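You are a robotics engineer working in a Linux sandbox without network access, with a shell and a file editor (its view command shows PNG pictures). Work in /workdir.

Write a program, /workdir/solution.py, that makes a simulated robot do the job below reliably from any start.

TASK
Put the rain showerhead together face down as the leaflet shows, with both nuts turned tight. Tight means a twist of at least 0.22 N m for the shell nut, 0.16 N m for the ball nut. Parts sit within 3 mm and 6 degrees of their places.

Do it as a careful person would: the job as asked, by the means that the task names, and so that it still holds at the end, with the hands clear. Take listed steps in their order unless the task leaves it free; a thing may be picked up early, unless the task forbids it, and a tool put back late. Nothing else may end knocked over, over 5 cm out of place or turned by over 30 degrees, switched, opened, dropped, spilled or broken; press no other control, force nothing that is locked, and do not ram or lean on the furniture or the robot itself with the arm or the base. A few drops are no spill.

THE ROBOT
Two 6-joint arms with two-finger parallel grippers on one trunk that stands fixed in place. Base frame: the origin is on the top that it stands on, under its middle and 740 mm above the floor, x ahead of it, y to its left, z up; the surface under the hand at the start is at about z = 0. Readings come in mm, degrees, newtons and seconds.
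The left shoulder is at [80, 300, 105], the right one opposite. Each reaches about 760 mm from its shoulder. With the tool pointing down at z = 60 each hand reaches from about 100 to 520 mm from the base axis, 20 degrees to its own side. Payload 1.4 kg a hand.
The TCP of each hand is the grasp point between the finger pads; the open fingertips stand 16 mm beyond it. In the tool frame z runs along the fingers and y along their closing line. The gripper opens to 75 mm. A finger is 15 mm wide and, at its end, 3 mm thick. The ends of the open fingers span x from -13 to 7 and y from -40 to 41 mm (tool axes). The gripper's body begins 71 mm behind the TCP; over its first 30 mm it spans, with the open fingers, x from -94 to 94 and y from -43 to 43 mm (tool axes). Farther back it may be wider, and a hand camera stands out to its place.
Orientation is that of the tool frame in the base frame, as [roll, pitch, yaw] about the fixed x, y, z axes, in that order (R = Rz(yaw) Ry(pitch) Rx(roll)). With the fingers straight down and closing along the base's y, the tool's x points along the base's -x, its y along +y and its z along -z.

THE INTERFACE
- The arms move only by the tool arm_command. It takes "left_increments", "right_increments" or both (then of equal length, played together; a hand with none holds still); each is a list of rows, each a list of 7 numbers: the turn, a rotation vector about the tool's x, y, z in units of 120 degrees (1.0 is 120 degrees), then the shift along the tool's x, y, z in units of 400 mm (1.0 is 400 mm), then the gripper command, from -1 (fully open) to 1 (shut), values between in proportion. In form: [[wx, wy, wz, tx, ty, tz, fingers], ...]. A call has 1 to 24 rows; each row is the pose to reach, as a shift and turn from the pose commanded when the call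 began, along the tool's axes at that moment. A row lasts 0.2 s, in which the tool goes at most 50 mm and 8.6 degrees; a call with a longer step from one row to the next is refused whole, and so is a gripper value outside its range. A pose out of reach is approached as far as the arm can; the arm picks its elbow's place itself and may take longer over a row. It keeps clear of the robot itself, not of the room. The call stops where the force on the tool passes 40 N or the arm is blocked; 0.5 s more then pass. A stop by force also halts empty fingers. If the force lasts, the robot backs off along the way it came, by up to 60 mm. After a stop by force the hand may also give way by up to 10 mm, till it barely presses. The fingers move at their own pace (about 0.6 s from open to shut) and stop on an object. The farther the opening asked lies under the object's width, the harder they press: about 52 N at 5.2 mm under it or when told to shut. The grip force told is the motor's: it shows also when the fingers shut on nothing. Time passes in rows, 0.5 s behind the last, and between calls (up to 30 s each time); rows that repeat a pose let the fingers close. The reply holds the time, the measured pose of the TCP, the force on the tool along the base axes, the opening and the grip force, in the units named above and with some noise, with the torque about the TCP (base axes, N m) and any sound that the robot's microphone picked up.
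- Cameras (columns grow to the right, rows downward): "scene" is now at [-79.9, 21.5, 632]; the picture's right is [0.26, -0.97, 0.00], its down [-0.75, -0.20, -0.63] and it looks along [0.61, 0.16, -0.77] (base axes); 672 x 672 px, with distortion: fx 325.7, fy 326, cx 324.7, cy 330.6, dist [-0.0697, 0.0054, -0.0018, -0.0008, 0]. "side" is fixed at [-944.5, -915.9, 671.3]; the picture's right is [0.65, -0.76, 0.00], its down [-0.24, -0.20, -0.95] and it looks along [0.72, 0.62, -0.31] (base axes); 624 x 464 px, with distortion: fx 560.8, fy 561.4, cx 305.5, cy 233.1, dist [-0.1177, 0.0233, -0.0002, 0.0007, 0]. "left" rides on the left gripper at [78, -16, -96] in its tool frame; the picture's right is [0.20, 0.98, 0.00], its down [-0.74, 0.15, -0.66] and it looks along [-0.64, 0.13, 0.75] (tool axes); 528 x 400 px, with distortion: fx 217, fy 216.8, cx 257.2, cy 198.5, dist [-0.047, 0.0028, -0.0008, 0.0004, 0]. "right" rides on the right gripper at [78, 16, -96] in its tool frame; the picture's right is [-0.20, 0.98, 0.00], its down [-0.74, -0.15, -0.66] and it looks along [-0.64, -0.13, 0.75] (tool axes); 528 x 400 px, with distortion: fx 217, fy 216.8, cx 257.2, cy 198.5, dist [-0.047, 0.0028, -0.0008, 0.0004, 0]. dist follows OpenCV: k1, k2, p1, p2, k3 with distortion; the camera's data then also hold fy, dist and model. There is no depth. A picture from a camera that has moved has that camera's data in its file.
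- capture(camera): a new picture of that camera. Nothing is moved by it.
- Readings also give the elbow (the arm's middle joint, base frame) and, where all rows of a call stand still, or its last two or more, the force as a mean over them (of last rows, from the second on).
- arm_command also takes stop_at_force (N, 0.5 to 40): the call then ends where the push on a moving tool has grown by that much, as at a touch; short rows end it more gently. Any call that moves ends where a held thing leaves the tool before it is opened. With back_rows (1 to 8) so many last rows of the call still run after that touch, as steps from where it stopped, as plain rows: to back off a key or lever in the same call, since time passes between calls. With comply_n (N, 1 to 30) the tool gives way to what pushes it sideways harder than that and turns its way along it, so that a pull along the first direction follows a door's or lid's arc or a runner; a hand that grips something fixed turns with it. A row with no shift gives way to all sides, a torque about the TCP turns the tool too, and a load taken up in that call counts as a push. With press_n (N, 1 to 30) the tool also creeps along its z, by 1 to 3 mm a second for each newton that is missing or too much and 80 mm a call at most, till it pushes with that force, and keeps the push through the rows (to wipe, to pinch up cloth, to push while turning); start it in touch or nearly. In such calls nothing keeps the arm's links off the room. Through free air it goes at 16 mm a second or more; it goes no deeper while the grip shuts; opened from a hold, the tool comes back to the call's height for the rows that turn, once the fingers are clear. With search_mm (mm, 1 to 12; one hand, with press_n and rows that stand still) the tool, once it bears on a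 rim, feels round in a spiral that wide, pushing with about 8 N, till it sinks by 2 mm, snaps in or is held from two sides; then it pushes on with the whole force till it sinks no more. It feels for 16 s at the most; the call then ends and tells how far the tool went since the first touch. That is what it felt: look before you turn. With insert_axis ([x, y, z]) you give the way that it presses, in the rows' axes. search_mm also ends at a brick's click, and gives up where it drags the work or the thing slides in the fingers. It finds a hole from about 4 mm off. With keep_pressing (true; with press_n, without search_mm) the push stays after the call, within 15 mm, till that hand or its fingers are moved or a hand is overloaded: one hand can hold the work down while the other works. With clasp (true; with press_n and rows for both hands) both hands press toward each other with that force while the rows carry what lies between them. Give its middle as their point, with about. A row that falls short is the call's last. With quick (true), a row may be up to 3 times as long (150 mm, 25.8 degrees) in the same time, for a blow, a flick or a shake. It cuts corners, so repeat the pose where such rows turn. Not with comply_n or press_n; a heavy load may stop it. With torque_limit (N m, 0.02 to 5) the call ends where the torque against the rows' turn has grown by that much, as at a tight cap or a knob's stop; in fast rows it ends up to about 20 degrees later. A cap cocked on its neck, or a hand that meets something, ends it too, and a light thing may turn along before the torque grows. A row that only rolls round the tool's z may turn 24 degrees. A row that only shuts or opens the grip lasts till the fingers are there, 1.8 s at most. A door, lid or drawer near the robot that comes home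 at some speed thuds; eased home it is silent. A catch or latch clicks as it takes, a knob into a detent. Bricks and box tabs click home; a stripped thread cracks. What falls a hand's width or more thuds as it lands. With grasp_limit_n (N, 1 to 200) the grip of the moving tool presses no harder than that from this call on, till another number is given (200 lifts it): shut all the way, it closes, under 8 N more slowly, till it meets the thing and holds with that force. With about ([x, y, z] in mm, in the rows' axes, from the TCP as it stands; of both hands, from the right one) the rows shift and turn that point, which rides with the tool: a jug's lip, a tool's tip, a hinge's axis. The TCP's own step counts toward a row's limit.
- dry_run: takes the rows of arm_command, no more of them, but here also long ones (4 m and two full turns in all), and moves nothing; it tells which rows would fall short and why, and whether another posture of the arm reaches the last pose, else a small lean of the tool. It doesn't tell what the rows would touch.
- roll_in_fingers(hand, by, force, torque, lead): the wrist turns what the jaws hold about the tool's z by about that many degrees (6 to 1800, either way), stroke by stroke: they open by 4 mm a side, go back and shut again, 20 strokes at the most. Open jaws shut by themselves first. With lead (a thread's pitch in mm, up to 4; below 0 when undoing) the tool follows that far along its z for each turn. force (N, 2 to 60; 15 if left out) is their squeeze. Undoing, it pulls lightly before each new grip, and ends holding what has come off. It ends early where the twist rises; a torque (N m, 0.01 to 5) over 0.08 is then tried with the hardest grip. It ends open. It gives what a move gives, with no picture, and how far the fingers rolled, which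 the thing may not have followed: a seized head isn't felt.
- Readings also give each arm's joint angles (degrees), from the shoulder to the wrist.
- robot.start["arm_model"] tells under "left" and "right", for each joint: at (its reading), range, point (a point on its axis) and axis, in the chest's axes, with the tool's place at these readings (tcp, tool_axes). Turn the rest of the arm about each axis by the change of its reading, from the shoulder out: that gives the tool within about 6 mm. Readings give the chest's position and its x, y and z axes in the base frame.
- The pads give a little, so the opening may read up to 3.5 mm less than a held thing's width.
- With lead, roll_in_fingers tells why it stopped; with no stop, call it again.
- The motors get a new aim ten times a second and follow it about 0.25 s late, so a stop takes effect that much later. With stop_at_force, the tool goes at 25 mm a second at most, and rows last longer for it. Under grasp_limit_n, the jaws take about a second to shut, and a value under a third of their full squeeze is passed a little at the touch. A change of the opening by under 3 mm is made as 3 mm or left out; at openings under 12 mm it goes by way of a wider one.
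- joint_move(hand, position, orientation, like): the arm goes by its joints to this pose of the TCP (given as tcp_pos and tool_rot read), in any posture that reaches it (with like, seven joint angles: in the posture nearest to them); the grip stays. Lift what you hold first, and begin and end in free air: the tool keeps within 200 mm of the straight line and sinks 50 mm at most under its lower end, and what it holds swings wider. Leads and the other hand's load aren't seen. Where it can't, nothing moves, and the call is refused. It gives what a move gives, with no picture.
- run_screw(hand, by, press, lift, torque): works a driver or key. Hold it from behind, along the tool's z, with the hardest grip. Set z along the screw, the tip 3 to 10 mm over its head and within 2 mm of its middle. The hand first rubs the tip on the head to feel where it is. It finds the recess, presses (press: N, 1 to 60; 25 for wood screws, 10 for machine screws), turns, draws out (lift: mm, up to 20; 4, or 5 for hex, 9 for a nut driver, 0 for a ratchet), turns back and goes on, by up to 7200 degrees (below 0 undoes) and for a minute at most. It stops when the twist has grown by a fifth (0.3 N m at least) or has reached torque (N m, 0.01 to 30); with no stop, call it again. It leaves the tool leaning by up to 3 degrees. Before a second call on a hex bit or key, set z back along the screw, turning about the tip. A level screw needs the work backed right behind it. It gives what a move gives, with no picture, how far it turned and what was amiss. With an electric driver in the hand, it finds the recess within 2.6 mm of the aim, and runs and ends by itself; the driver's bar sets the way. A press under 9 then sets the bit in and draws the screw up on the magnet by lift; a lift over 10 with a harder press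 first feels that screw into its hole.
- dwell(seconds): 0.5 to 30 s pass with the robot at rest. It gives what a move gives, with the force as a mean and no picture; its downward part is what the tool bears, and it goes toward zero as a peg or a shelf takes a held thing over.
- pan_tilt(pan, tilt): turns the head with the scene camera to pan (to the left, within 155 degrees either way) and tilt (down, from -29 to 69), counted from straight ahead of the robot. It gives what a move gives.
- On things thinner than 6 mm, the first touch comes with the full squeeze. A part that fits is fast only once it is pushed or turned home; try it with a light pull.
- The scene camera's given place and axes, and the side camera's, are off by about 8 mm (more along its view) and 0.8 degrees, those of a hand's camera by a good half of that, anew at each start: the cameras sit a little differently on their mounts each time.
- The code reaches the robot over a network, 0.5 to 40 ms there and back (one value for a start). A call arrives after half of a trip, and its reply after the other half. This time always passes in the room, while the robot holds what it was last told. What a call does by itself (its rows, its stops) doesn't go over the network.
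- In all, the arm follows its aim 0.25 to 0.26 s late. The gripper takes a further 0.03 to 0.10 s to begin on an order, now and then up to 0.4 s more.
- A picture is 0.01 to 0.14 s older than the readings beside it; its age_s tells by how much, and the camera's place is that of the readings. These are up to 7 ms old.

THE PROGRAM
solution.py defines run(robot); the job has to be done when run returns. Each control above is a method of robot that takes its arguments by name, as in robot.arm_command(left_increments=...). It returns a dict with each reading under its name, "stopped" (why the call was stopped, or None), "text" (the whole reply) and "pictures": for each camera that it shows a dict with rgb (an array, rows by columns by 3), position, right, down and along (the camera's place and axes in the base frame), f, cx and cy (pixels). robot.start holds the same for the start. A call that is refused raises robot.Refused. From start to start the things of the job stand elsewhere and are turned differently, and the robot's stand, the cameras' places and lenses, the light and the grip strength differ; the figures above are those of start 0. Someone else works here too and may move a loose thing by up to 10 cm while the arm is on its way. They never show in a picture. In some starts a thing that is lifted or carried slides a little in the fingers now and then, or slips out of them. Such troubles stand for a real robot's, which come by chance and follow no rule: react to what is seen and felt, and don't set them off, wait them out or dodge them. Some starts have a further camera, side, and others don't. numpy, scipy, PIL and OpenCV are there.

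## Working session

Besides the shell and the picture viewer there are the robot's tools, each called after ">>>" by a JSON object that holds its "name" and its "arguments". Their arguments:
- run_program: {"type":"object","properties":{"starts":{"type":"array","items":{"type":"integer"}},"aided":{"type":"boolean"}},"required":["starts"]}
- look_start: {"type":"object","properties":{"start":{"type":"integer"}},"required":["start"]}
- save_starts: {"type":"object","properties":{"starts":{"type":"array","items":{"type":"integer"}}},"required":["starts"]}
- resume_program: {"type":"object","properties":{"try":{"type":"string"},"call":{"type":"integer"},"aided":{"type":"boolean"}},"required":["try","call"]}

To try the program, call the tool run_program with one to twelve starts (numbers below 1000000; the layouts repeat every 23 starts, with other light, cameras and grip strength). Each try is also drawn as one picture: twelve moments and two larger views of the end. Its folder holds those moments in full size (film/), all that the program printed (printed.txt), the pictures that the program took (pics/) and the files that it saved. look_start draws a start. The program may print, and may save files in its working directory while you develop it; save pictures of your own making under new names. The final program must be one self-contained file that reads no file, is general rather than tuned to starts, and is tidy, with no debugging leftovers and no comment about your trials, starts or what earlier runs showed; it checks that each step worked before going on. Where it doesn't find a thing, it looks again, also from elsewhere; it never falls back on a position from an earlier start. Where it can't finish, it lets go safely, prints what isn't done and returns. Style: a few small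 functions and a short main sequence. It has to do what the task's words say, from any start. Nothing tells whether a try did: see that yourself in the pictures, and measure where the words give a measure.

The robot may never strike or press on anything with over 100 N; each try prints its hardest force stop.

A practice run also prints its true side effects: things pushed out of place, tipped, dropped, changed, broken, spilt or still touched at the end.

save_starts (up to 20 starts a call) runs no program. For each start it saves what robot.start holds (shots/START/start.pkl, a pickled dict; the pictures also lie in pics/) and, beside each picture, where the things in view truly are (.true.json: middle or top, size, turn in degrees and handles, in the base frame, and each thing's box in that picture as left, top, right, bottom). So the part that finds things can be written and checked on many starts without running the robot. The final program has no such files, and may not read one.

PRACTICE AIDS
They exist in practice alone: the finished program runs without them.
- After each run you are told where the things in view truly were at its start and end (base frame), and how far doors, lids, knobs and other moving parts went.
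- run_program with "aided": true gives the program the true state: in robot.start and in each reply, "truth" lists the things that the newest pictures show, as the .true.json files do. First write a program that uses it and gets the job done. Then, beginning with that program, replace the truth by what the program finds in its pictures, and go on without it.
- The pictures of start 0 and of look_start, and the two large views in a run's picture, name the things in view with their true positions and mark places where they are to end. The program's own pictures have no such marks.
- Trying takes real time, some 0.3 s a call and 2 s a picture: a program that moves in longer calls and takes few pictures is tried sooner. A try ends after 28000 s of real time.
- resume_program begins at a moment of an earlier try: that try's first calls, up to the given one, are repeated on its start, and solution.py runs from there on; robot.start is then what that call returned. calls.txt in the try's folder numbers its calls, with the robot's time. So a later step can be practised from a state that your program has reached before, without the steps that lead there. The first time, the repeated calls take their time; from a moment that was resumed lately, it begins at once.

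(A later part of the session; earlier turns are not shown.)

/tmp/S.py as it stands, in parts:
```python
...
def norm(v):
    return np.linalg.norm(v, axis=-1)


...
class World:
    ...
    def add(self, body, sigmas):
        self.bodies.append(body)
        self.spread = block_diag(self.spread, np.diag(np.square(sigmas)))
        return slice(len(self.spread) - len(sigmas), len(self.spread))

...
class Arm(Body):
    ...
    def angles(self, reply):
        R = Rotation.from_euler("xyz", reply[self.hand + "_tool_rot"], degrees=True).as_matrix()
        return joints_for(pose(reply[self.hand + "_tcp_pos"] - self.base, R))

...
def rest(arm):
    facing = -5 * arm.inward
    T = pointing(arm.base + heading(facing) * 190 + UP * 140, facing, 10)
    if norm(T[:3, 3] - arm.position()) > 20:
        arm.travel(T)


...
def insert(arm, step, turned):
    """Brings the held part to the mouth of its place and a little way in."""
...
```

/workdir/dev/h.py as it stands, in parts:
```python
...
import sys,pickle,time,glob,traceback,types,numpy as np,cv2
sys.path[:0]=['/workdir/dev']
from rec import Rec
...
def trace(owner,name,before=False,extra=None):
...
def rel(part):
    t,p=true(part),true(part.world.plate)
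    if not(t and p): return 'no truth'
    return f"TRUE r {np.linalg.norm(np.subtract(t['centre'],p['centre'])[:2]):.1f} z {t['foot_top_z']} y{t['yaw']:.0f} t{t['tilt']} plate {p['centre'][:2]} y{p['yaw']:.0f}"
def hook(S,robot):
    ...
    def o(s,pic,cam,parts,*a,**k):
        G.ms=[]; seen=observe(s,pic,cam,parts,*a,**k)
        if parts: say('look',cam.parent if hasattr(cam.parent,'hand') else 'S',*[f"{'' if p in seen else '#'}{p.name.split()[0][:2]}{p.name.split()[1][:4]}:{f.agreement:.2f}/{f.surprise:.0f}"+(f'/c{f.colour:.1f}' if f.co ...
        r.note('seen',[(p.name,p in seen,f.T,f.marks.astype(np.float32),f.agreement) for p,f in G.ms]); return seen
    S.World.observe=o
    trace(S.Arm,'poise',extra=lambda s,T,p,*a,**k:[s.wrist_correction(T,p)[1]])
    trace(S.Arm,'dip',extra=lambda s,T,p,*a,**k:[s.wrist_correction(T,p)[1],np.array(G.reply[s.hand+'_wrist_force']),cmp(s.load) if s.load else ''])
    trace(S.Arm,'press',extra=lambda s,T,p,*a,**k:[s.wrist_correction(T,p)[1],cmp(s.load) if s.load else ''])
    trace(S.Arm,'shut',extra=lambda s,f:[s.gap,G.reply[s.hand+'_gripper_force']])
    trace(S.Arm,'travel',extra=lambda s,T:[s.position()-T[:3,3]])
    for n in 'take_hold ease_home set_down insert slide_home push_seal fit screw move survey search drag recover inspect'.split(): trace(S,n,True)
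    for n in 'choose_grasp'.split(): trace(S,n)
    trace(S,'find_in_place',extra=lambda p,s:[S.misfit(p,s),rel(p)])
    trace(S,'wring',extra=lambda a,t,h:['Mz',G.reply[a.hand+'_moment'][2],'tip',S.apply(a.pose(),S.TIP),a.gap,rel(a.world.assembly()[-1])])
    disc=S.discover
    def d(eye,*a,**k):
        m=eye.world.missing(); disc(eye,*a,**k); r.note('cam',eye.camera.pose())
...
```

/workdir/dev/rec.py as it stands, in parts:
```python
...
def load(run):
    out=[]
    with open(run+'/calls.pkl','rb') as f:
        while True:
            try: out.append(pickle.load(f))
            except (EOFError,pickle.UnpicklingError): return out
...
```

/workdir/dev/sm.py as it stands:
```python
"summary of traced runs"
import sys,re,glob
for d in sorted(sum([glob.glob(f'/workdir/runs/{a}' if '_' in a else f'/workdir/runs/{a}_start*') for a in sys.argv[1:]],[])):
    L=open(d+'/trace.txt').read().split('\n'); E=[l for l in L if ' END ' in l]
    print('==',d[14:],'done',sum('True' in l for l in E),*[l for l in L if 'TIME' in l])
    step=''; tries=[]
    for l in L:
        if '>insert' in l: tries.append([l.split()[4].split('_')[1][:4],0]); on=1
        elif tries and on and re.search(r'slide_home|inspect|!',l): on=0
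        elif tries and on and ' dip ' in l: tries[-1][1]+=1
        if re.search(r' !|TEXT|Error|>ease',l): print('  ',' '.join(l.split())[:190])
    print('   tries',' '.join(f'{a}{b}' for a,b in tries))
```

>>> {"name": "run_program", "arguments": {"starts": [0,1,2,3,4,5], "aided": true}}

```text
start 0: the program ran to its end; ended at 1498 s after 1139 calls; force stops 0; side effects: none; picture: runs/041_start0/film.png
truly, at the start (base frame, mm): face plate middle [323.0, 190.0, 38.0], turned -17.0 degrees; nozzle pad middle [359.0, 17.0, 10.0], turned -28.0 degrees; nozzle pad middle [315.0, -261.0, 10.0], turned -72.0 degrees; nozzle pad middle [401.0, -191.0, 10.0], turned 173.0 degrees; nozzle pad middle [211.0, -181.0, 10.0], turned -58.0 degrees; nozzle pad middle [508.0, -92.0, 10.0], turned 169.0 degrees; nozzle pad middle [224.0, 28.0, 10.0], turned -143.0 degrees; jet ring middle [471.0, 76.0, 4.0], turned -144.0 degrees; spreader disc middle [208.0, 426.0, 7.0], turned -156.0 degrees; stem seal middle [196.0, -78.0, 4.0], turned 14.0 degrees; back shell middle [317.0, 733.0, 17.0], turned 1.0 degrees; flow limiter middle [490.0, -3.0, 6.0], turned -94.0 degrees; ball seat middle [551.0, -188.0, 5.0], turned 93.0 degrees; ball joint middle [471.0, 449.0, 20.0], turned 122.0 degrees; inlet strainer middle [286.0, 608.0, 8.0], turned -172.0 degrees; shell nut middle [524.0, 317.0, 5.0], turned -86.0 degrees
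truly, at the end (base frame, mm): face plate middle [233.0, -13.0, 38.0], turned 107.0 degrees; nozzle pad middle [217.0, 35.0, 13.0], turned 107.0 degrees; nozzle pad middle [199.0, -50.0, 13.0], turned -133.0 degrees; nozzle pad middle [265.0, 24.0, 13.0], turned 47.0 degrees; nozzle pad middle [247.0, -59.0, 13.0], turned -73.0 degrees; jet ring middle [233.0, -12.0, 7.0], turned -25.0 degrees; spreader disc middle [232.0, -12.0, 19.0], turned -131.0 degrees; stem seal middle [233.0, -12.0, 30.0], turned -179.0 degrees; back shell middle [233.0, -13.0, 31.0], turned 47.0 degrees; flow limiter middle [233.0, -12.0, 74.0], turned 178.0 degrees; ball seat middle [233.0, -12.0, 81.0], turned 17.0 degrees; ball joint middle [234.0, -13.0, 101.0], turned -86.0 degrees; inlet strainer middle [234.0, -12.0, 121.0], turned 36.0 degrees; shell nut middle [233.0, -13.0, 54.0], turned 11.0 degrees; ball nut middle [233.0, -13.0, 83.0], turned -51.0 degrees
nozzle pad: the nozzle pad is not where it was
nozzle pad: the nozzle pad is not where it was
nozzle pad: the right arm stopped: stopped in row 4 (right hand): the held thing left the tool; the commanded pose is now the measured one
stem seal: the stem seal would not go in
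flow limiter: the flow limiter is not at its place

start 1: the program ran to its end; ended at 1297 s after 981 calls; force stops 0; side effects: none; picture: runs/041_start1/film.png
truly, at the start (base frame, mm): face plate middle [368.0, 69.0, 38.0], turned -60.0 degrees; nozzle pad middle [301.0, -132.0, 10.0], turned -76.0 degrees; nozzle pad middle [158.0, 47.0, 10.0], turned 119.0 degrees; nozzle pad middle [194.0, -121.0, 10.0], turned 92.0 degrees; nozzle pad middle [537.0, -209.0, 10.0], turned -102.0 degrees; nozzle pad middle [416.0, -200.0, 10.0], turned 145.0 degrees; nozzle pad middle [398.0, -322.0, 10.0], turned -143.0 degrees; jet ring middle [525.0, 80.0, 4.0], turned -48.0 degrees; spreader disc middle [354.0, 293.0, 7.0], turned -109.0 degrees; stem seal middle [510.0, -59.0, 4.0], turned 15.0 degrees; back shell middle [582.0, 466.0, 17.0], turned 133.0 degrees; flow limiter middle [314.0, -330.0, 6.0], turned -12.0 degrees; ball seat middle [504.0, -271.0, 5.0], turned 93.0 degrees; ball joint middle [511.0, 149.0, 20.0], turned -79.0 degrees; inlet strainer middle [238.0, 405.0, 8.0], turned -73.0 degrees; shell nut middle [574.0, 294.0, 5.0], turned 38.0 degrees
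truly, at the end (base frame, mm): face plate middle [228.0, 2.0, 38.0], turned 162.0 degrees; nozzle pad middle [276.0, -14.0, 13.0], turned -19.0 degrees; nozzle pad middle [239.0, -46.0, 13.0], turned -78.0 degrees; nozzle pad middle [265.0, 35.0, 13.0], turned 43.0 degrees; nozzle pad middle [218.0, 51.0, 13.0], turned 103.0 degrees; nozzle pad middle [181.0, 18.0, 13.0], turned 161.0 degrees; jet ring middle [228.0, 2.0, 7.0], turned 154.0 degrees; spreader disc middle [229.0, 2.0, 19.0], turned 101.0 degrees; back shell middle [228.0, 2.0, 31.0], turned -62.0 degrees; flow limiter middle [228.0, 2.0, 74.0], turned 1.0 degrees; ball seat middle [228.0, 2.0, 81.0], turned 104.0 degrees; ball joint middle [229.0, 2.0, 101.0], turned -176.0 degrees; inlet strainer middle [229.0, 2.0, 121.0], turned 139.0 degrees; shell nut middle [228.0, 2.0, 54.0], turned -147.0 degrees; ball nut middle [228.0, 2.0, 83.0], turned 88.0 degrees
stem seal: the stem seal would not go in

start 2: the program ran to its end; ended at 1525 s after 1149 calls; force stops 0; side effects: none; picture: runs/041_start2/film.png
truly, at the start (base frame, mm): face plate middle [421.0, -174.0, 38.0], turned -58.0 degrees; nozzle pad middle [394.0, -339.0, 10.0], turned -171.0 degrees; nozzle pad middle [218.0, -267.0, 10.0], turned -56.0 degrees; nozzle pad middle [348.0, -641.0, 10.0], turned 177.0 degrees; nozzle pad middle [448.0, -426.0, 10.0], turned -6.0 degrees; nozzle pad middle [643.0, -585.0, 10.0], turned 163.0 degrees; nozzle pad middle [479.0, -548.0, 10.0], turned -82.0 degrees; jet ring middle [282.0, -498.0, 4.0], turned -83.0 degrees; spreader disc middle [186.0, 81.0, 7.0], turned -148.0 degrees; stem seal middle [580.0, -326.0, 4.0], turned -156.0 degrees; back shell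 middle [408.0, 136.0, 17.0], turned 178.0 degrees; flow limiter middle [215.0, -405.0, 6.0], turned 3.0 degrees; ball seat middle [550.0, -451.0, 5.0], turned 145.0 degrees; ball joint middle [185.0, -144.0, 20.0], turned 115.0 degrees; inlet strainer middle [439.0, -1.0, 8.0], turned 158.0 degrees; shell nut middle [511.0, 11.0, 5.0], turned 8.0 degrees
truly, at the end (base frame, mm): face plate middle [230.0, 11.0, 38.0], turned -129.0 degrees; nozzle pad middle [212.0, 58.0, 13.0], turned 111.0 degrees; nozzle pad middle [247.0, -34.0, 13.0], turned -68.0 degrees; nozzle pad middle [181.0, 20.0, 13.0], turned 171.0 degrees; nozzle pad middle [278.0, 4.0, 13.0], turned -9.0 degrees; nozzle pad middle [260.0, 50.0, 13.0], turned 51.0 degrees; nozzle pad middle [199.0, -27.0, 13.0], turned -129.0 degrees; jet ring middle [230.0, 11.0, 7.0], turned -89.0 degrees; spreader disc middle [230.0, 12.0, 19.0], turned 112.0 degrees; stem seal middle [230.0, 11.0, 30.0], turned 158.0 degrees; back shell middle [229.0, 11.0, 31.0], turned 31.0 degrees; flow limiter middle [230.0, 11.0, 74.0], turned -17.0 degrees; ball seat middle [230.0, 11.0, 81.0], turned -174.0 degrees; ball joint middle [231.0, 11.0, 101.0], turned 134.0 degrees; inlet strainer middle [231.0, 12.0, 121.0], turned -177.0 degrees; shell nut middle [230.0, 11.0, 54.0], turned -126.0 degrees
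nozzle pad: the nozzle pad is not where it was
flow limiter: the flow limiter would not go in
flow limiter: the flow limiter would not go in

start 3: the program ran to its end; ended at 1826 s after 1530 calls; force stops 0; side effects: none; picture: runs/041_start3/film.png
truly, at the start (base frame, mm): face plate middle [383.0, 180.0, 38.0], turned -92.0 degrees; nozzle pad middle [259.0, 297.0, 10.0], turned 100.0 degrees; nozzle pad middle [170.0, 25.0, 10.0], turned -38.0 degrees; nozzle pad middle [360.0, -222.0, 10.0], turned 145.0 degrees; nozzle pad middle [541.0, 176.0, 10.0], turned -175.0 degrees; nozzle pad middle [454.0, -299.0, 10.0], turned 104.0 degrees; nozzle pad middle [262.0, -225.0, 10.0], turned 87.0 degrees; jet ring middle [321.0, -64.0, 4.0], turned 130.0 degrees; spreader disc middle [369.0, 459.0, 7.0], turned -7.0 degrees; stem seal middle [151.0, -158.0, 4.0], turned 122.0 degrees; back shell middle [551.0, 643.0, 17.0], turned 61.0 degrees; flow limiter middle [536.0, -149.0, 6.0], turned 8.0 degrees; ball seat middle [235.0, -109.0, 5.0], turned -10.0 degrees; ball joint middle [611.0, 242.0, 20.0], turned -147.0 degrees; inlet strainer middle [300.0, 656.0, 8.0], turned 28.0 degrees; shell nut middle [562.0, 402.0, 5.0], turned -127.0 degrees
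truly, at the end (base frame, mm): face plate middle [224.0, 8.0, 38.0], turned -140.0 degrees; nozzle pad middle [270.0, -9.0, 13.0], turned -20.0 degrees; nozzle pad middle [262.0, 39.0, 13.0], turned 39.0 degrees; nozzle pad middle [233.0, -41.0, 13.0], turned -81.0 degrees; nozzle pad middle [178.0, 25.0, 13.0], turned 159.0 degrees; nozzle pad middle [187.0, -24.0, 13.0], turned -141.0 degrees; nozzle pad middle [216.0, 56.0, 13.0], turned 98.0 degrees; jet ring middle [225.0, 8.0, 7.0], turned 130.0 degrees; spreader disc middle [224.0, 8.0, 19.0], turned -80.0 degrees; stem seal middle [225.0, 6.0, 74.0], turned 178.0 degrees; back shell middle [551.0, 643.0, 17.0], turned 61.0 degrees; flow limiter middle [536.0, -149.0, 6.0], turned 8.0 degrees; ball seat middle [235.0, -109.0, 5.0], turned -10.0 degrees; ball joint middle [611.0, 242.0, 20.0], turned -147.0 degrees; inlet strainer middle [300.0, 656.0, 8.0], turned 28.0 degrees; shell nut middle [562.0, 402.0, 5.0], turned -127.0 degrees
nozzle pad: the nozzle pad is not where it was
nozzle pad: the fingers did not close on the nozzle pad
nozzle pad: the nozzle pad is not where it was
stem seal: the stem seal is not at its place
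stem seal: the stem seal is nowhere to be seen
stem seal: the stem seal is nowhere to be seen
stem seal: the stem seal is nowhere to be seen
stem seal: the stem seal is nowhere to be seen
stem seal: the stem seal is nowhere to be seen
stem seal: the stem seal is nowhere to be seen
Not fitted: stem seal, back shell, shell nut, flow limiter, ball seat, ball joint, ball nut, inlet strainer

start 4: the program ran to its end; ended at 382 s after 263 calls; force stops 0; side effects: none; picture: runs/041_start4/film.png
truly, at the start (base frame, mm): face plate middle [378.0, 56.0, 38.0], turned -92.0 degrees; nozzle pad middle [266.0, 92.0, 10.0], turned -1.0 degrees; nozzle pad middle [372.0, -393.0, 10.0], turned -66.0 degrees; nozzle pad middle [425.0, -88.0, 10.0], turned -120.0 degrees; nozzle pad middle [179.0, -238.0, 10.0], turned -173.0 degrees; nozzle pad middle [362.0, -273.0, 10.0], turned 62.0 degrees; nozzle pad middle [480.0, -326.0, 10.0], turned -55.0 degrees; jet ring middle [535.0, -23.0, 4.0], turned -158.0 degrees; spreader disc middle [155.0, 131.0, 7.0], turned -96.0 degrees; stem seal middle [246.0, -29.0, 4.0], turned -4.0 degrees; back shell middle [456.0, 376.0, 17.0], turned -90.0 degrees; flow limiter middle [232.0, -166.0, 6.0], turned 14.0 degrees; ball seat middle [563.0, -318.0, 5.0], turned -154.0 degrees; ball joint middle [292.0, 533.0, 20.0], turned -106.0 degrees; inlet strainer middle [344.0, 531.0, 8.0], turned 51.0 degrees; shell nut middle [510.0, 228.0, 5.0], turned -4.0 degrees
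truly, at the end (base frame, mm): face plate middle [230.0, 1.0, 38.0], turned -119.0 degrees; nozzle pad middle [255.0, -41.0, 13.0], turned -59.0 degrees; nozzle pad middle [372.0, -393.0, 10.0], turned -66.0 degrees; nozzle pad middle [206.0, -42.0, 13.0], turned -118.0 degrees; nozzle pad middle [179.0, -238.0, 10.0], turned -173.0 degrees; nozzle pad middle [362.0, -273.0, 10.0], turned 62.0 degrees; nozzle pad middle [480.0, -326.0, 10.0], turned -55.0 degrees; jet ring middle [230.0, 1.0, 7.0], turned -140.0 degrees; spreader disc middle [255.0, 348.0, 7.0], turned -20.0 degrees; stem seal middle [321.0, -171.0, 4.0], turned -26.0 degrees; back shell middle [456.0, 376.0, 17.0], turned -90.0 degrees; flow limiter middle [232.0, -166.0, 6.0], turned 14.0 degrees; ball seat middle [563.0, -318.0, 5.0], turned -154.0 degrees; ball joint middle [292.0, 533.0, 20.0], turned -106.0 degrees; inlet strainer middle [344.0, 531.0, 8.0], turned 51.0 degrees; shell nut middle [510.0, 228.0, 5.0], turned -4.0 degrees
nozzle pad: the right arm stopped: out of reach
nozzle pad: the right arm stopped: out of reach
nozzle pad: the right arm stopped: out of reach
nozzle pad: the right arm stopped: out of reach
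nozzle pad: the right arm stopped: out of reach
nozzle pad: the right arm stopped: out of reach
nozzle pad: the right arm stopped: out of reach
Not fitted: nozzle pad, nozzle pad, nozzle pad, nozzle pad, spreader disc, stem seal, back shell, shell nut, flow limiter, ball seat, ball joint, ball nut, inlet strainer

start 5: the program ran to its end; ended at 1768 s after 1424 calls; force stops 0; side effects: none; picture: runs/041_start5/film.png
truly, at the start (base frame, mm): face plate middle [339.0, 66.0, 38.0], turned 174.0 degrees; nozzle pad middle [489.0, 117.0, 10.0], turned -169.0 degrees; nozzle pad middle [308.0, -93.0, 10.0], turned 104.0 degrees; nozzle pad middle [516.0, -262.0, 10.0], turned 154.0 degrees; nozzle pad middle [489.0, 312.0, 10.0], turned 132.0 degrees; nozzle pad middle [448.0, -151.0, 10.0], turned -139.0 degrees; nozzle pad middle [328.0, -189.0, 10.0], turned 113.0 degrees; jet ring middle [144.0, 25.0, 4.0], turned -153.0 degrees; spreader disc middle [326.0, 288.0, 7.0], turned 5.0 degrees; stem seal middle [461.0, -52.0, 4.0], turned 166.0 degrees; back shell middle [262.0, 530.0, 17.0], turned -84.0 degrees; flow limiter middle [210.0, -152.0, 6.0], turned -37.0 degrees; ball seat middle [117.0, -128.0, 5.0], turned -9.0 degrees; ball joint middle [454.0, 199.0, 20.0], turned 158.0 degrees; inlet strainer middle [249.0, 657.0, 8.0], turned 82.0 degrees; shell nut middle [209.0, 228.0, 5.0], turned -73.0 degrees
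truly, at the end (base frame, mm): face plate middle [232.0, 12.0, 38.0], turned 59.0 degrees; nozzle pad middle [256.0, -31.0, 13.0], turned -61.0 degrees; nozzle pad middle [208.0, 54.0, 13.0], turned 118.0 degrees; nozzle pad middle [208.0, -30.0, 13.0], turned -121.0 degrees; nozzle pad middle [183.0, 13.0, 13.0], turned 179.0 degrees; nozzle pad middle [281.0, 11.0, 13.0], turned -1.0 degrees; jet ring middle [233.0, 11.0, 7.0], turned 86.0 degrees; spreader disc middle [233.0, 12.0, 19.0], turned 179.0 degrees; stem seal middle [232.0, 12.0, 30.0], turned 85.0 degrees; back shell middle [233.0, 11.0, 31.0], turned 74.0 degrees; ball seat middle [233.0, 12.0, 81.0], turned -13.0 degrees; ball joint middle [233.0, 12.0, 101.0], turned 75.0 degrees; inlet strainer middle [249.0, 657.0, 8.0], turned 82.0 degrees; shell nut middle [232.0, 12.0, 54.0], turned -156.0 degrees; ball nut middle [232.0, 12.0, 83.0], turned -41.0 degrees; leaflet middle [655.0, 247.0, 133.0], turned -81.0 degrees
nozzle pad: the nozzle pad is not where it was
inlet strainer: the face plate is not where it was
inlet strainer: the face plate is nowhere to be seen
inlet strainer: the face plate is nowhere to be seen
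inlet strainer: the face plate is nowhere to be seen
inlet strainer: the face plate is nowhere to be seen
inlet strainer: the face plate is nowhere to be seen
inlet strainer: the face plate is nowhere to be seen
Not fitted: inlet strainer
```

```bash
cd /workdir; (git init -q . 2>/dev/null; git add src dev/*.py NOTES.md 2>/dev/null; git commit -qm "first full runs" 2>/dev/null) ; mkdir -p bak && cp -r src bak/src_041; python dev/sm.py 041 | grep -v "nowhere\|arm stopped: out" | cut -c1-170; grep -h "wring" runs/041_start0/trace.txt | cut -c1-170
```

```text
== 041_start0 done 16 1139 1497 TIME real 2251.54 cpu 79.31
   161 212 >ease_home nozzle_pad nozzle_pad
   164 220 !take_hold Trouble('the nozzle pad is not where it was')
   255 334 !take_hold Trouble('the nozzle pad is not where it was')
   314 411 TEXT stopped in row 4 (right hand): the held thing left the tool; the commanded pose is now the measured one
   315 411 !poise Trouble('the right arm stopped: stopped in row 4 (right hand): the held thing left the tool; the commanded pose is now the measured one')
   466 588 >ease_home spreader_disc spreader_disc
   583 718 !insert Trouble('the stem seal would not go in')
   849 1102 !find_in_place Trouble('the flow limiter is not at its place')
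   tries ring1 pad1 pad1 pad1 pad2 pad1 pad2 disc1 seal8 shel1 nut1 limi2 limi1 seat1 join1 nut1 stra1
== 041_start1 done 16  981 1295 TIME real 1919.31 cpu 62.40
   517 627 !insert Trouble('the stem seal would not go in')
   tries ring1 pad1 pad1 pad1 pad4 pad1 pad1 disc1 seal8 shel1 nut1 limi1 seat1 join1 nut1 stra1
== 041_start2 done 16 1149 1524 TIME real 2430.19 cpu 72.97
   119 164 !take_hold Trouble('the nozzle pad is not where it was')
   731 987 !insert Trouble('the flow limiter would not go in')
   863 1127 !insert Trouble('the flow limiter would not go in')
   tries ring1 pad1 pad1 pad2 pad1 pad1 pad1 disc1 seal1 shel1 nut1 limi8 limi8 limi1 seat1 join1 nut1 stra1
== 041_start3 done 8 1530 1825 TIME real 1997.77 cpu 98.03
   221 286 !take_hold Trouble('the nozzle pad is not where it was')
   320 414 !take_hold Trouble('the fingers did not close on the nozzle pad')
   410 538 !take_hold Trouble('the nozzle pad is not where it was')
   815 1050 !find_in_place Trouble('the stem seal is not at its place')
   830 1070 !find_in_place Trouble('the stem seal is not at its place')
   948 1197 !find_in_place Trouble('the stem seal is not at its place')
   1066 1325 !find_in_place Trouble('the stem seal is not at its place')
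   1184 1452 !find_in_place Trouble('the stem seal is not at its place')
   1302 1580 !find_in_place Trouble('the stem seal is not at its place')
   1420 1708 !find_in_place Trouble('the stem seal is not at its place')
   tries ring1 pad3 pad1 pad1 pad1 pad1 pad1 disc1 seal6
== 041_start4 done 3  263  381 TIME real 302.49 cpu 20.34
   208 290 TEXT right hand out of reach, approached as far as the arm can: row 12 (row 12: the arm would meet the robot's body; short by 3.0 mm and 3.0 degrees)
   216 304 TEXT right hand out of reach, approached as far as the arm can: row 3 (row 3: the arm would meet the robot's body; short by 9.0 mm and 1.0 degrees)
   224 318 TEXT right hand out of reach, approached as far as the arm can: row 3 (row 3: the arm would meet the robot's body; short by 5.0 mm and 0.0 degrees)
   232 332 TEXT right hand out of reach, approached as far as the arm can: row 3 (row 3: the arm would meet the robot's body; short by 7.0 mm and 1.0 degrees)
   240 346 TEXT right hand out of reach, approached as far as the arm can: row 2 (row 2: the arm would meet the robot's body; short by 6.0 mm and 0.0 degrees)
   248 359 TEXT right hand out of reach, approached as far as the arm can: row 2 (row 2: the arm would meet the robot's body; short by 4.0 mm and 0.0 degrees)
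   256 373 TEXT right hand out of reach, approached as far as the arm can: row 2 (row 2: the arm would meet the robot's body; short by 4.0 mm and 0.0 degrees)
   tries ring1 pad1 pad1
== 041_start5 done 15 1424 1767 TIME real 2147.07 cpu 99.52
   176 233 !take_hold Trouble('the nozzle pad is not where it was')
   746 1045 !take_hold Trouble('the face plate is not where it was')
   tries ring1 pad1 pad1 pad1 pad1 pad1 pad1 disc1 seal1 shel1 nut1 limi1 seat1 join1 nut1
 690  867   wring L 35 57.78 = 0.14 [1] Mz 0.09 tip [233.3 -20.3  54.4] 40.80 TRUE r 0.0 z [55.0, 65.0] y146 t0 plate [230.0, -10.0] y-60
 691  870   wring L -30 57.78 = 0.14 [1] Mz 0.09 tip [233.  -20.6  54.9] 40.80 TRUE r 0.0 z [54.0, 65.0] y81 t0 plate [230.0, -10.0] y-60
 692  872   wring L -100 57.78 = 0.22 [1] Mz 0.12 tip [233.3 -21.3  54.4] 40.80 TRUE r 0.0 z [54.0, 65.0] y11 t0 plate [230.0, -10.0] y-60
 701  887   wring L 35 56.71 = 0.14 [1] Mz 0.12 tip [234.3 -20.7  52.9] 40.80 TRUE r 0.0 z [54.0, 65.0] y-56 t0 plate [230.0, -10.0] y-60
 702  889   wring L -30 56.71 = 0.19 [1] Mz 0.09 tip [233.6 -21.4  53.4] 40.80 TRUE r 0.0 z [54.0, 64.0] y-121 t0 plate [230.0, -10.0] y-60
 703  891   wring L -100 56.71 = 0.23 [1] Mz 0.13 tip [233.2 -21.6  52.6] 40.80 TRUE r 0.0 z [53.0, 64.0] y169 t0 plate [230.0, -10.0] y-60
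 713  907   wring L 35 55.84 = 0.09 [1] Mz 0.08 tip [234.4 -21.9  52.8] 40.80 TRUE r 0.0 z [53.0, 64.0] y103 t0 plate [230.0, -11.0] y-60
 714  909   wring L -30 55.84 = 0.15 [1] Mz 0.11 tip [233.1 -22.5  53. ] 40.80 TRUE r 0.0 z [53.0, 64.0] y38 t0 plate [230.0, -11.0] y-60
 715  912   wring L -100 55.84 = 0.25 [1] Mz 0.10 tip [232.2 -22.   52.4] 40.40 TRUE r 0.0 z [52.0, 63.0] y-32 t0 plate [230.0, -11.0] y-60
 723  925   wring L 35 54.87 = 0.15 [1] Mz 0.08 tip [235.  -21.9  52.8] 40.80 TRUE r 0.0 z [52.0, 63.0] y-98 t0 plate [230.0, -11.0] y-60
 724  927   wring L -30 54.87 = 0.14 [1] Mz 0.08 tip [233.3 -22.8  53.1] 40.80 TRUE r 0.0 z [52.0, 63.0] y-163 t0 plate [230.0, -11.0] y-60
 725  930   wring L -100 54.87 = 0.24 [1] Mz 0.09 tip [231.5 -22.2  52.3] 40.80 TRUE r 0.0 z [52.0, 62.0] y127 t0 plate [230.0, -11.0] y-60
 735  946   wring L 35 54.22 = 0.13 [1] Mz 0.07 tip [233.  -21.   52.5] 40.80 TRUE r 0.0 z [51.0, 62.0] y62 t0 plate [231.0, -11.0] y-60
 736  948   wring L -30 54.22 = 0.15 [1] Mz 0.10 tip [233.2 -20.4  53.2] 40.80 TRUE r 0.0 z [51.0, 62.0] y-3 t0 plate [231.0, -11.0] y-60
 737  951   wring L -100 54.22 = 0.23 [1] Mz 0.13 tip [234.1 -21.7  52.1] 40.80 TRUE r 0.0 z [51.0, 62.0] y-72 t0 plate [231.0, -11.0] y-60
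 746  966   wring L 35 53.70 = 0.11 [1] Mz 0.09 tip [235.5 -22.4  52.1] 40.80 TRUE r 0.0 z [50.0, 61.0] y-138 t0 plate [231.0, -11.0] y-60
 747  968   wring L -30 53.70 = 0.15 [1] Mz 0.12 tip [234.2 -23.3  52.4] 40.80 TRUE r 0.0 z [50.0, 61.0] y158 t0 plate [231.0, -11.0] y-60
 748  970   wring L -100 53.70 = 0.23 [1] Mz 0.11 tip [232.4 -22.9  51.7] 40.80 TRUE r 0.0 z [50.0, 61.0] y88 t0 plate [231.0, -11.0] y-60
 758  986   wring L 35 52.85 = 0.12 [1] Mz 0.11 tip [236.5 -23.2  49.3] 40.80 TRUE r 0.0 z [50.0, 60.0] y22 t0 plate [231.0, -12.0] y-60
 759  988   wring L -30 52.85 = 0.16 [1] Mz 0.12 tip [234.6 -24.6  49.9] 40.80 TRUE r 0.0 z [49.0, 60.0] y-43 t0 plate [231.0, -12.0] y-60
 760  990   wring L -100 52.85 = 0.22 [1] Mz 0.14 tip [232.  -23.4  49. ] 40.80 TRUE r 0.0 z [49.0, 60.0] y-112 t0 plate [231.0, -12.0] y-60
 772 1009   wring L 35 52.21 = 0.58 [1] Mz 0.55 tip [238.5 -26.3  48.2] 40.40 TRUE r 0.0 z [49.0, 60.0] y-169 t0 plate [234.0, -15.0] y-73
 773 1011   wring L -30 52.21 = 0.65 [1] Mz 0.60 tip [232.1 -27.2  49. ] 40.40 TRUE r 0.0 z [49.0, 60.0] y127 t0 plate [229.0, -14.0] y-136
1025 1324   wring L 35 82.86 = 0.13 [1] Mz 0.07 tip [227.6 -24.   80.9] 34.00 TRUE r 0.0 z [71.0, 104.0] y1 t0 plate [230.0, -11.0] y-135
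1026 1327   wring L -30 82.86 = 0.07 [1] Mz 0.09 tip [227.3 -24.4  81.3] 33.60 TRUE r 0.0 z [71.0, 103.0] y-65 t0 plate [230.0, -11.0] y-135
1027 1329   wring L -100 82.86 = 0.13 [1] Mz 0.09 tip [226.2 -24.4  80.4] 33.60 TRUE r 0.0 z [71.0, 103.0] y-135 t0 plate [230.0, -11.0] y-135
1038 1346   wring L 35 81.55 = 0.07 [1] Mz 0.05 tip [229.  -24.6  78.3] 34.00 TRUE r 0.0 z [70.0, 103.0] y159 t0 plate [231.0, -11.0] y-136
1039 1349   wring L -30 81.55 = 0.14 [1] Mz 0.11 tip [228.  -25.3  79. ] 33.60 TRUE r 0.0 z [70.0, 102.0] y95 t0 plate [231.0, -11.0] y-136
1040 1351   wring L -100 81.55 = 0.21 [1] Mz 0.13 tip [226.9 -25.4  78.3] 33.60 TRUE r 0.0 z [70.0, 102.0] y26 t0 plate [231.0, -11.0] y-136
1050 1367   wring L 35 80.96 = 0.12 [1] Mz 0.07 tip [230.2 -26.4  79. ] 33.20 TRUE r 0.0 z [70.0, 102.0] y-40 t0 plate [231.0, -11.0] y-136
1051 1369   wring L -30 80.96 = 0.14 [1] Mz 0.11 tip [228.  -27.7  79.1] 33.20 TRUE r 0.0 z [69.0, 102.0] y-105 t0 plate [231.0, -11.0] y-136
1052 1371   wring L -100 80.96 = 0.27 [1] Mz 0.13 tip [225.1 -26.6  78.8] 32.80 TRUE r 0.0 z [69.0, 101.0] y-174 t0 plate [231.0, -11.0] y-136
1060 1385   wring L 35 80.71 = 0.08 [1] Mz 0.09 tip [230.  -25.7  77.5] 34.00 TRUE r 0.0 z [69.0, 101.0] y120 t0 plate [231.0, -11.0] y-136
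1061 1387   wring L -30 80.71 = 0.08 [1] Mz 0.14 tip [228.7 -27.1  77.9] 33.60 TRUE r 0.0 z [68.0, 101.0] y54 t0 plate [231.0, -11.0] y-136
1062 1389   wring L -100 80.71 = 0.24 [1] Mz 0.07 tip [226.9 -26.3  77. ] 33.60 TRUE r 0.0 z [68.0, 101.0] y-15 t0 plate [231.0, -11.0] y-136
1071 1404   wring L 35 79.66 = 0.10 [1] Mz 0.07 tip [231.2 -27.   76.8] 34.00 TRUE r 0.0 z [68.0, 100.0] y-81 t0 plate [231.0, -12.0] y-136
1072 1406   wring L -30 79.66 = 0.13 [1] Mz 0.09 tip [228.8 -27.9  77.3] 34.00 TRUE r 0.0 z [68.0, 100.0] y-145 t0 plate [231.0, -12.0] y-136
1073 1408   wring L -100 79.66 = 0.22 [1] Mz 0.10 tip [226.5 -27.3  76.6] 33.60 TRUE r 0.0 z [67.0, 100.0] y145 t0 plate [231.0, -12.0] y-136
1082 1423   wring L 35 78.95 = 0.25 [1] Mz 0.21 tip [231.  -26.7  75.5] 33.20 TRUE r 0.0 z [67.0, 99.0] y81 t0 plate [232.0, -12.0] y-136
1083 1425   wring L -30 78.95 = 0.62 [1] Mz 0.70 tip [230.6 -28.2  75.9] 33.20 TRUE r 0.0 z [67.0, 99.0] y19 t0 plate [233.0, -12.0] y177
1084 1428   wring L -100 78.95 = 0.65 [1] Mz 0.65 tip [228.3 -27.8  75.6] 33.20 TRUE r 0.0 z [67.0, 99.0] y-51 t0 plate [233.0, -13.0] y107
```

View /workdir/runs/041_start1/film.png

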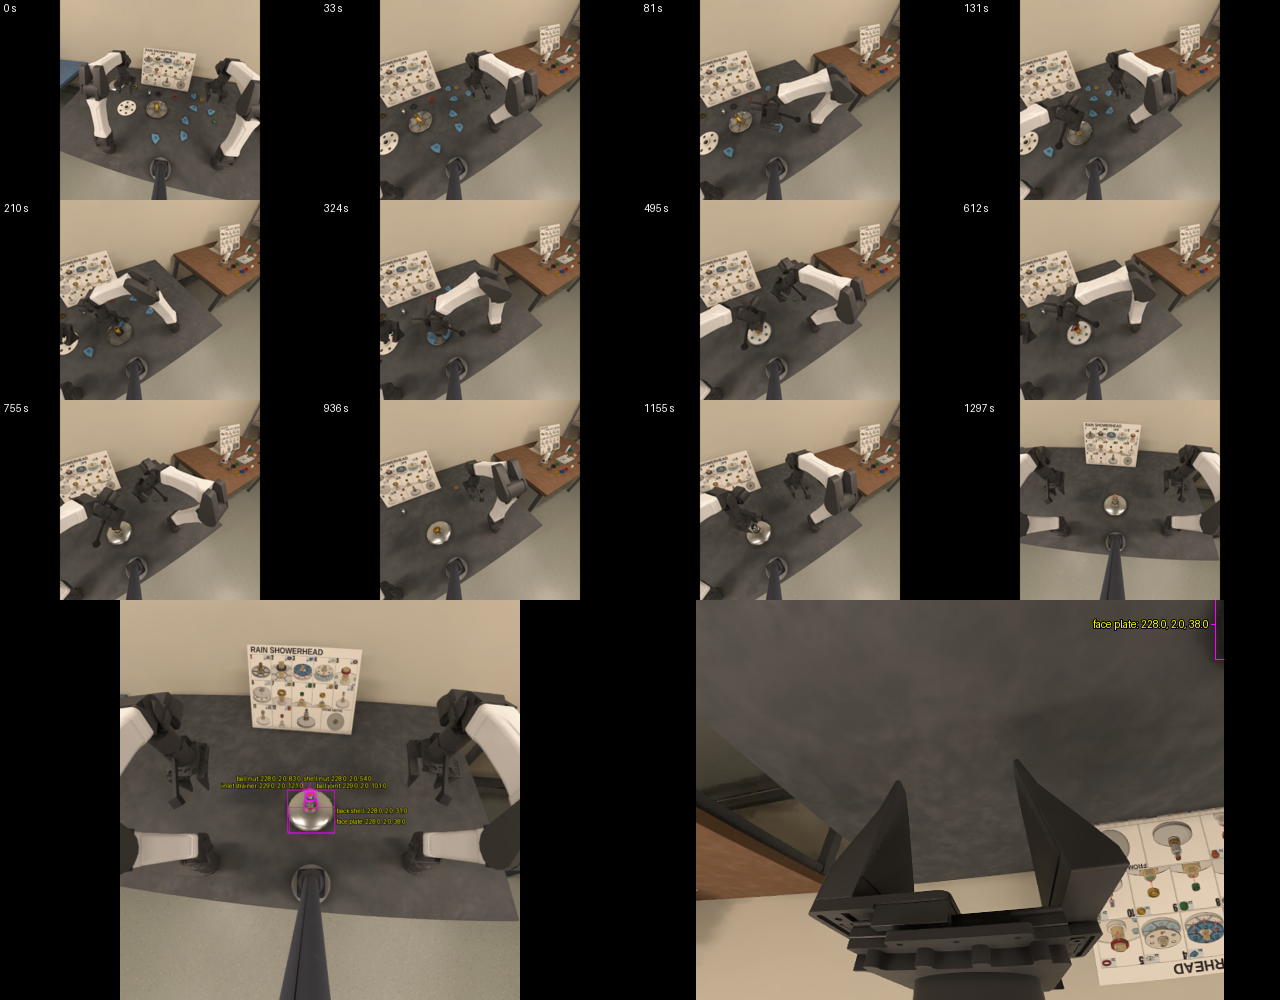

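```bash
cd /workdir && cat > dev/T <<'E'
#!/bin/bash
# T RUN a b [width]
awk -v a=$2 -v b=$3 '$1>=a && $1<=b' /workdir/runs/$(echo $1 | sed 's/_/_start/')/trace.txt | grep -v "END\|${X:-poise}" | sed 's/ = None//; s/  */ /g; s/\[ /[/g' | cut -c1-${4:-200}; echo
E
chmod +x dev/T; dev/T 041_0 146 164; dev/T 041_0 251 255; dev/T 041_0 303 315;  dev/T 041_2 116 119; dev/T 041_3 219 221; dev/T 041_3 314 320; dev/T 041_3 408 410; dev/T 041_5 173 176
```

```text
 150 202 dip L [253.2 -38.3 34.9] [5.9 -0.2 25.6] 8 = -1.92 [1] [-1.6 -1.5 -0.4] [-2.3 6.5 4.4] nozzle pad: est [254.5 -41.9 17. ] tilt 0.9 true [256 -50 18] y-60 t15
 152 205 press L [253.2 -38.3 34.9] [5.9 -0.2 25.6] 6 = -1.63 [2] [-1. -1.5 -0.5] nozzle pad: est [254.5 -42.1 17.6] tilt 0.8 true [256 -50 18] y-60 t15
 153 205 look L faplat:0.62/2 jering:0.71/3
 153 205 look L
 153 205 look L
 153 205 look L nopad:0.62/6
 154 205 look R faplat:0.61/3 jering:0.67/10 nopad:0.49/6
 154 205 >slide_home L nozzle_pad 0
 157 210 press L [251.2 -36.9 31.5] [8.5 -0.5 28. ] 7 = 1.20 [2] [1.8 1.5 1.2] nozzle pad: est [257.2 -44.7 15.4] tilt 0.3 true [259 -52 20] y-61 t23
 158 211 >inspect L nozzle_pad nozzle_pad
 160 212 look L faplat:0.67/2 jering:0.79/4
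 161 212 look R faplat:0.54/2 jering:0.47/8
 161 212 look L nopad:0.66/9
 161 212 look R nopad:0.57/5
 161 212 find_in_place nozzle_pad nozzle_pad [0] (1.73,4.59,0.96) TRUE r 54.4 z [2.0, 37.0] y-61 t22 plate [231.0, -6.0] y-60
 161 212 >ease_home nozzle_pad nozzle_pad
 161 212 choose_grasp nozzle_pad (15,25,0) . = (8.50,52.80,15,R) [0]
 161 212 >take_hold nozzle_pad (8.50,52.80,15,R)
 162 217 travel L [249.3 316.6 140. ] [1] [-2.1 1. -0.8]
 163 220 travel R [252.2 -45.9 70.4] [1] [0.2 -5.9 2.7]
 164 220 look R faplat:0.76/6 jering:0.53/12
 164 220 look R #nopad:0.36/2
 164 220 look R #nopad:0.43/2
 164 220 !take_hold Trouble('the nozzle pad is not where it was')
 164 220 >recover . nozzle_pad

 251 327 look R faplat:0.71/1 jering:0.55/2 #nopad:0.27/3
 252 327 look L faplat:0.70/2 jering:0.80/4 nopad:0.47/1 nopad:0.82/1
 252 327 look L nopad:0.81/1
 252 327 look R nopad:0.83/6
 252 327 find_in_place nozzle_pad nozzle_pad [0] (1.29,0.05,0.31) TRUE r 47.9 z [3.0, 23.0] y-119 t0 plate [225.0, -3.0] y-59
 252 327 CHECKPOINT 252 nozzle pad
 252 327 >fit nozzle_pad nozzle_pad
 252 327 choose_grasp nozzle_pad (15,25,0,35) . = (17.95,-65.17,15,R) [0]
 252 327 >take_hold nozzle_pad (17.95,-65.17,15,R)
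 253 330 travel L [249.3 316.6 140. ] [1] [0.2 -2.1 -0.5]
 254 334 travel R [312.9 -253. 64.7] [1] [1. 0.2 0.9]
 255 334 look R
 255 334 look R #nopad:0.13/1/c0.0
 255 334 look R #nopad:0.14/1/c0.0
 255 334 !take_hold Trouble('the nozzle pad is not where it was')
 255 334 >recover . nozzle_pad

 303 393 look L faplat:0.57/4 jering:0.55/5/c0.8 nopad:0.67/3 nopad:0.71/2 nopad:0.80/3
 303 393 >slide_home R nozzle_pad 120
 305 396 press R [245.2 49.2 43.3] [3.8 0.1 39.7] 7 = -9.67 [2] [-10.2 -0.3 0.1] nozzle pad: est [244.5 44.7 3.4] tilt 2.2 true [248 41 17] y62 t13
 306 398 >inspect R nozzle_pad nozzle_pad
 308 399 look R faplat:0.64/0 jering:0.73/3 #nopad:0.31/4 nopad:0.88/3
 309 399 look L faplat:0.52/5 jering:0.48/5 nopad:0.70/4 nopad:0.78/1
 309 399 look L nopad:0.85/14
 309 399 look R
 309 399 find_in_place nozzle_pad nozzle_pad [0] (0.72,-0.29,1.60) TRUE r 50.1 z [3.0, 23.0] y61 t0 plate [225.0, -3.0] y-59
 309 399 CHECKPOINT 309 nozzle pad
 309 399 >fit nozzle_pad nozzle_pad
 309 399 choose_grasp nozzle_pad (15,25,0,35) . = (59.80,40.82,35,R) [0]
 309 399 >take_hold nozzle_pad (59.80,40.82,35,R)
 310 403 travel L [249.3 316.6 140. ] [1] [0.1 -0.1 1.4]
 311 407 travel R [503.2 -87.1 61.7] [1] [-0.7 -2.5 3.2]
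 312 407 look R fllimi:0.88/13 baseat:0.97/6 shnut:0.75/12
 312 407 look R nopad:0.81/0
 314 411 TEXT stopped in row 4 (right hand): the held thing left the tool; the commanded pose is now the measured one
 315 411 >recover . nozzle_pad

 116 156 look L faplat:0.77/0
 116 156 look L jering:0.81/6
 116 156 look R jering:0.77/2
 116 156 find_in_place jet_ring jet_ring [0] (0.37,0.53,0.16) TRUE r 0.0 z [3.0, 12.0] y20 t0 plate [230.0, 5.0] y-20
 116 156 CHECKPOINT 116 nozzle pad
 116 156 >fit nozzle_pad nozzle_pad
 116 156 choose_grasp nozzle_pad (15,25,0,35) . = (14.43,-48.75,15,R) [0]
 116 156 >take_hold nozzle_pad (14.43,-48.75,15,R)
 117 160 travel L [249.3 316.6 140. ] [1] [0.8 -1.4 0.7]
 118 164 travel R [214.8 -266.5 66.5] [1] [1.3 1.5 0.5]
 119 164 look R
 119 164 look R #nopad:0.07/1/c0.0
 119 164 look R #nopad:0.21/28/c0.7
 119 164 !take_hold Trouble('the nozzle pad is not where it was')
 119 164 >recover . nozzle_pad

 219 282 travel L [249.3 316.6 140. ] [1] [1.5 -0.3 1.1]
 220 286 travel R [356.5 -227.8 62.4] [1] [-1. -0.2 -11. ]
 221 286 look R nopad:0.79/4 fllimi:0.76/0
 221 286 look R #nopad:0.13/1/c0.0
 221 286 look R #nopad:0.19/51/c0.6
 221 286 !take_hold Trouble('the nozzle pad is not where it was')
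 221 286 >recover . nozzle_pad

 319 411 dip R [443.3 -302.4 26.3] [3.5 0. 16. ] = 1.10 [1] [-10.4 19.3 9.3] [-0.8 -1. 3.2] 
 320 414 shut R 6 [1] 0.00 6.60
 320 414 !take_hold Trouble('the fingers did not close on the nozzle pad')
 320 414 >recover . nozzle_pad

 409 538 travel R [453.8 -299.1 63.3] [2] [-2. 1. -18.2]
 410 538 look R
 410 538 look R #nopad:0.12/0/c0.0
 410 538 look R #nopad:0.11/1/c0.0
 410 538 !take_hold Trouble('the nozzle pad is not where it was')
 410 538 >recover . nozzle_pad

 173 227 look L faplat:0.67/0 jering:0.78/0 nopad:0.73/1
 173 227 look L nopad:0.95/2
 173 227 look R nopad:0.73/3
 173 227 find_in_place nozzle_pad nozzle_pad [0] (1.07,0.32,1.48) TRUE r 50.6 z [3.0, 23.0] y-80 t0 plate [231.0, -1.0] y160
 173 227 CHECKPOINT 173 nozzle pad
 173 227 >fit nozzle_pad nozzle_pad
 173 227 choose_grasp nozzle_pad (15,25,0,35) . = (24.39,-21.94,35,L) [0]
 173 227 >take_hold nozzle_pad (24.39,-21.94,35,L)
 174 231 travel R [249.3 -316.6 140. ] [1] [-0.5 2.2 1. ]
 175 233 travel L [479.7 130.7 66.6] [1] [1.6 -1. 1.9]
 176 233 look L bajoin:0.81/0 stseal:0.88/1
 176 233 look L #nopad:0.12/4/c0.0
 176 233 look L #nopad:0.19/60/c0.0
 176 233 !take_hold Trouble('the nozzle pad is not where it was')
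 176 233 >recover . nozzle_pad
```

```bash
cd /workdir && cat > dev/moved.py <<'E'
"things on the table that moved while no hand was shut on them"
import sys; sys.path.insert(0,'/workdir/dev')
from h import *
from rec import load
for run in sorted(sum([glob.glob(f"/workdir/runs/{a.replace('_','_start')}" if '_' in a else f'/workdir/runs/{a}_start*') for a in sys.argv[1:]],[])):
    L=load(run); K=[dict(t,n=0) for t in L[0]['data'].get('truth') or []]; out=[]; held=False
    for e in L[1:]:
        r=e['data'].get('reply') if isinstance(e['data'],dict) else None
        if not r or not r.get('truth'): continue
        if 'clock' in r: last=r
        T=r['truth']; used=set(); rest=[]
        for t in T:
            k=[i for i,k in enumerate(K) if k['name']==t['name'] and np.linalg.norm(np.subtract(k['centre'],t['centre']))<4 and abs(k['tilt']-t['tilt'])<20]
            if k: used.add(k[0]); K[k[0]]['n']=e['n']
            else: rest.append(t)
        for t in rest:
            c=[i for i,k in enumerate(K) if k['name']==t['name'] and i not in used]
            if not c or (t['name']=='nozzle pad' and sum(k['name']==t['name'] for k in K)<6): K.append(dict(t,n=e['n'])); continue
            i=min(c,key=lambda i:np.linalg.norm(np.subtract(K[i]['centre'],t['centre']))-1000*K[i].get('held',0)); used.add(i)
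            hd=any(last[h+'_gripper_force']>2 and np.linalg.norm(np.subtract(last[h+'_tcp_pos'],t['centre']))<70 for h in('left','right'))
            d=np.linalg.norm(np.subtract(K[i]['centre'],t['centre']))
            onp=np.linalg.norm(np.subtract(K[i]['centre'][:2],[230,0]))<70 and K[i]['foot_top_z'][0]>2
            if not hd and (d>12 or not K[i].get('held')) and (not onp or d>25): out.append(f"{K[i]['n']}-{e['n']} {t['name']}{'(held)' if K[i].get('held') else ''} {np.int32(K[i]['centre'])}>{np.int32(t['centre'])} t{t['tilt']}")
            K[i]=dict(t,n=e['n'],held=hd)
    print(run[14:]); [print('  ',' '.join(o.split())) for o in out[:int(os.environ.get('N',10))]]
E
python dev/moved.py 041
```

```text
041_start0
   253-254 nozzle pad [ 315 -261 10]>[ 281 -217 10] t0
   407-408 nozzle pad(held) [175 -4 13]>[258 -55 20] t22
   407-408 nozzle pad(held) [198 40 21]>[253 34 13] t0
   596-597 stem seal(held) [232 -13 79]>[230 -11 43] t2
   771-772 nozzle pad(held) [208 -55 13]>[268 22 13] t0
   771-772 nozzle pad [204 32 13]>[185 -5 13] t0
   771-772 nozzle pad [253 34 13]>[219 32 13] t0
   772-773 nozzle pad(held) [249 -62 13]>[277 -28 13] t0
   809-810 nozzle pad(held) [241 -62 13]>[279 -24 13] t0
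   809-810 nozzle pad [277 -28 13]>[243 -58 13] t0
041_start1
   532-533 stem seal [228 -3 56]>[229 -4 30] t0
   935-936 nozzle pad(held) [229 -52 13]>[276 -14 13] t0
   935-936 nozzle pad [272 -26 13]>[239 -46 13] t0
041_start2
   117-118 nozzle pad [ 218 -267 10]>[ 273 -248 10] t0
   440-441 stem seal(held) [230 5 78]>[230 4 52] t2
   612-613 nozzle pad(held) [187 -20 13]>[191 37 13] t0
   1102-1103 nozzle pad(held) [185 -12 13]>[211 58 13] t0
   1102-1103 nozzle pad [273 -22 13]>[199 -27 13] t0
041_start3
   219-220 nozzle pad [ 360 -222 10]>[ 422 -221 10] t0
   221-222 nozzle pad [ 422 -221 10]>[ 458 -220 10] t0
   348-349 nozzle pad [ 456 -285 10]>[ 459 -282 10] t0
041_start4
041_start5
   174-175 nozzle pad [489 117 10]>[424 122 10] t0
   383-384 stem seal(held) [232 -2 81]>[231 -2 45] t1
   735-736 nozzle pad(held) [277 -18 13]>[259 54 13] t0
   735-736 nozzle pad [271 34 13]>[281 11 13] t0
   180-752 ball nut [449 539 16]>[232 12 83] t0
```

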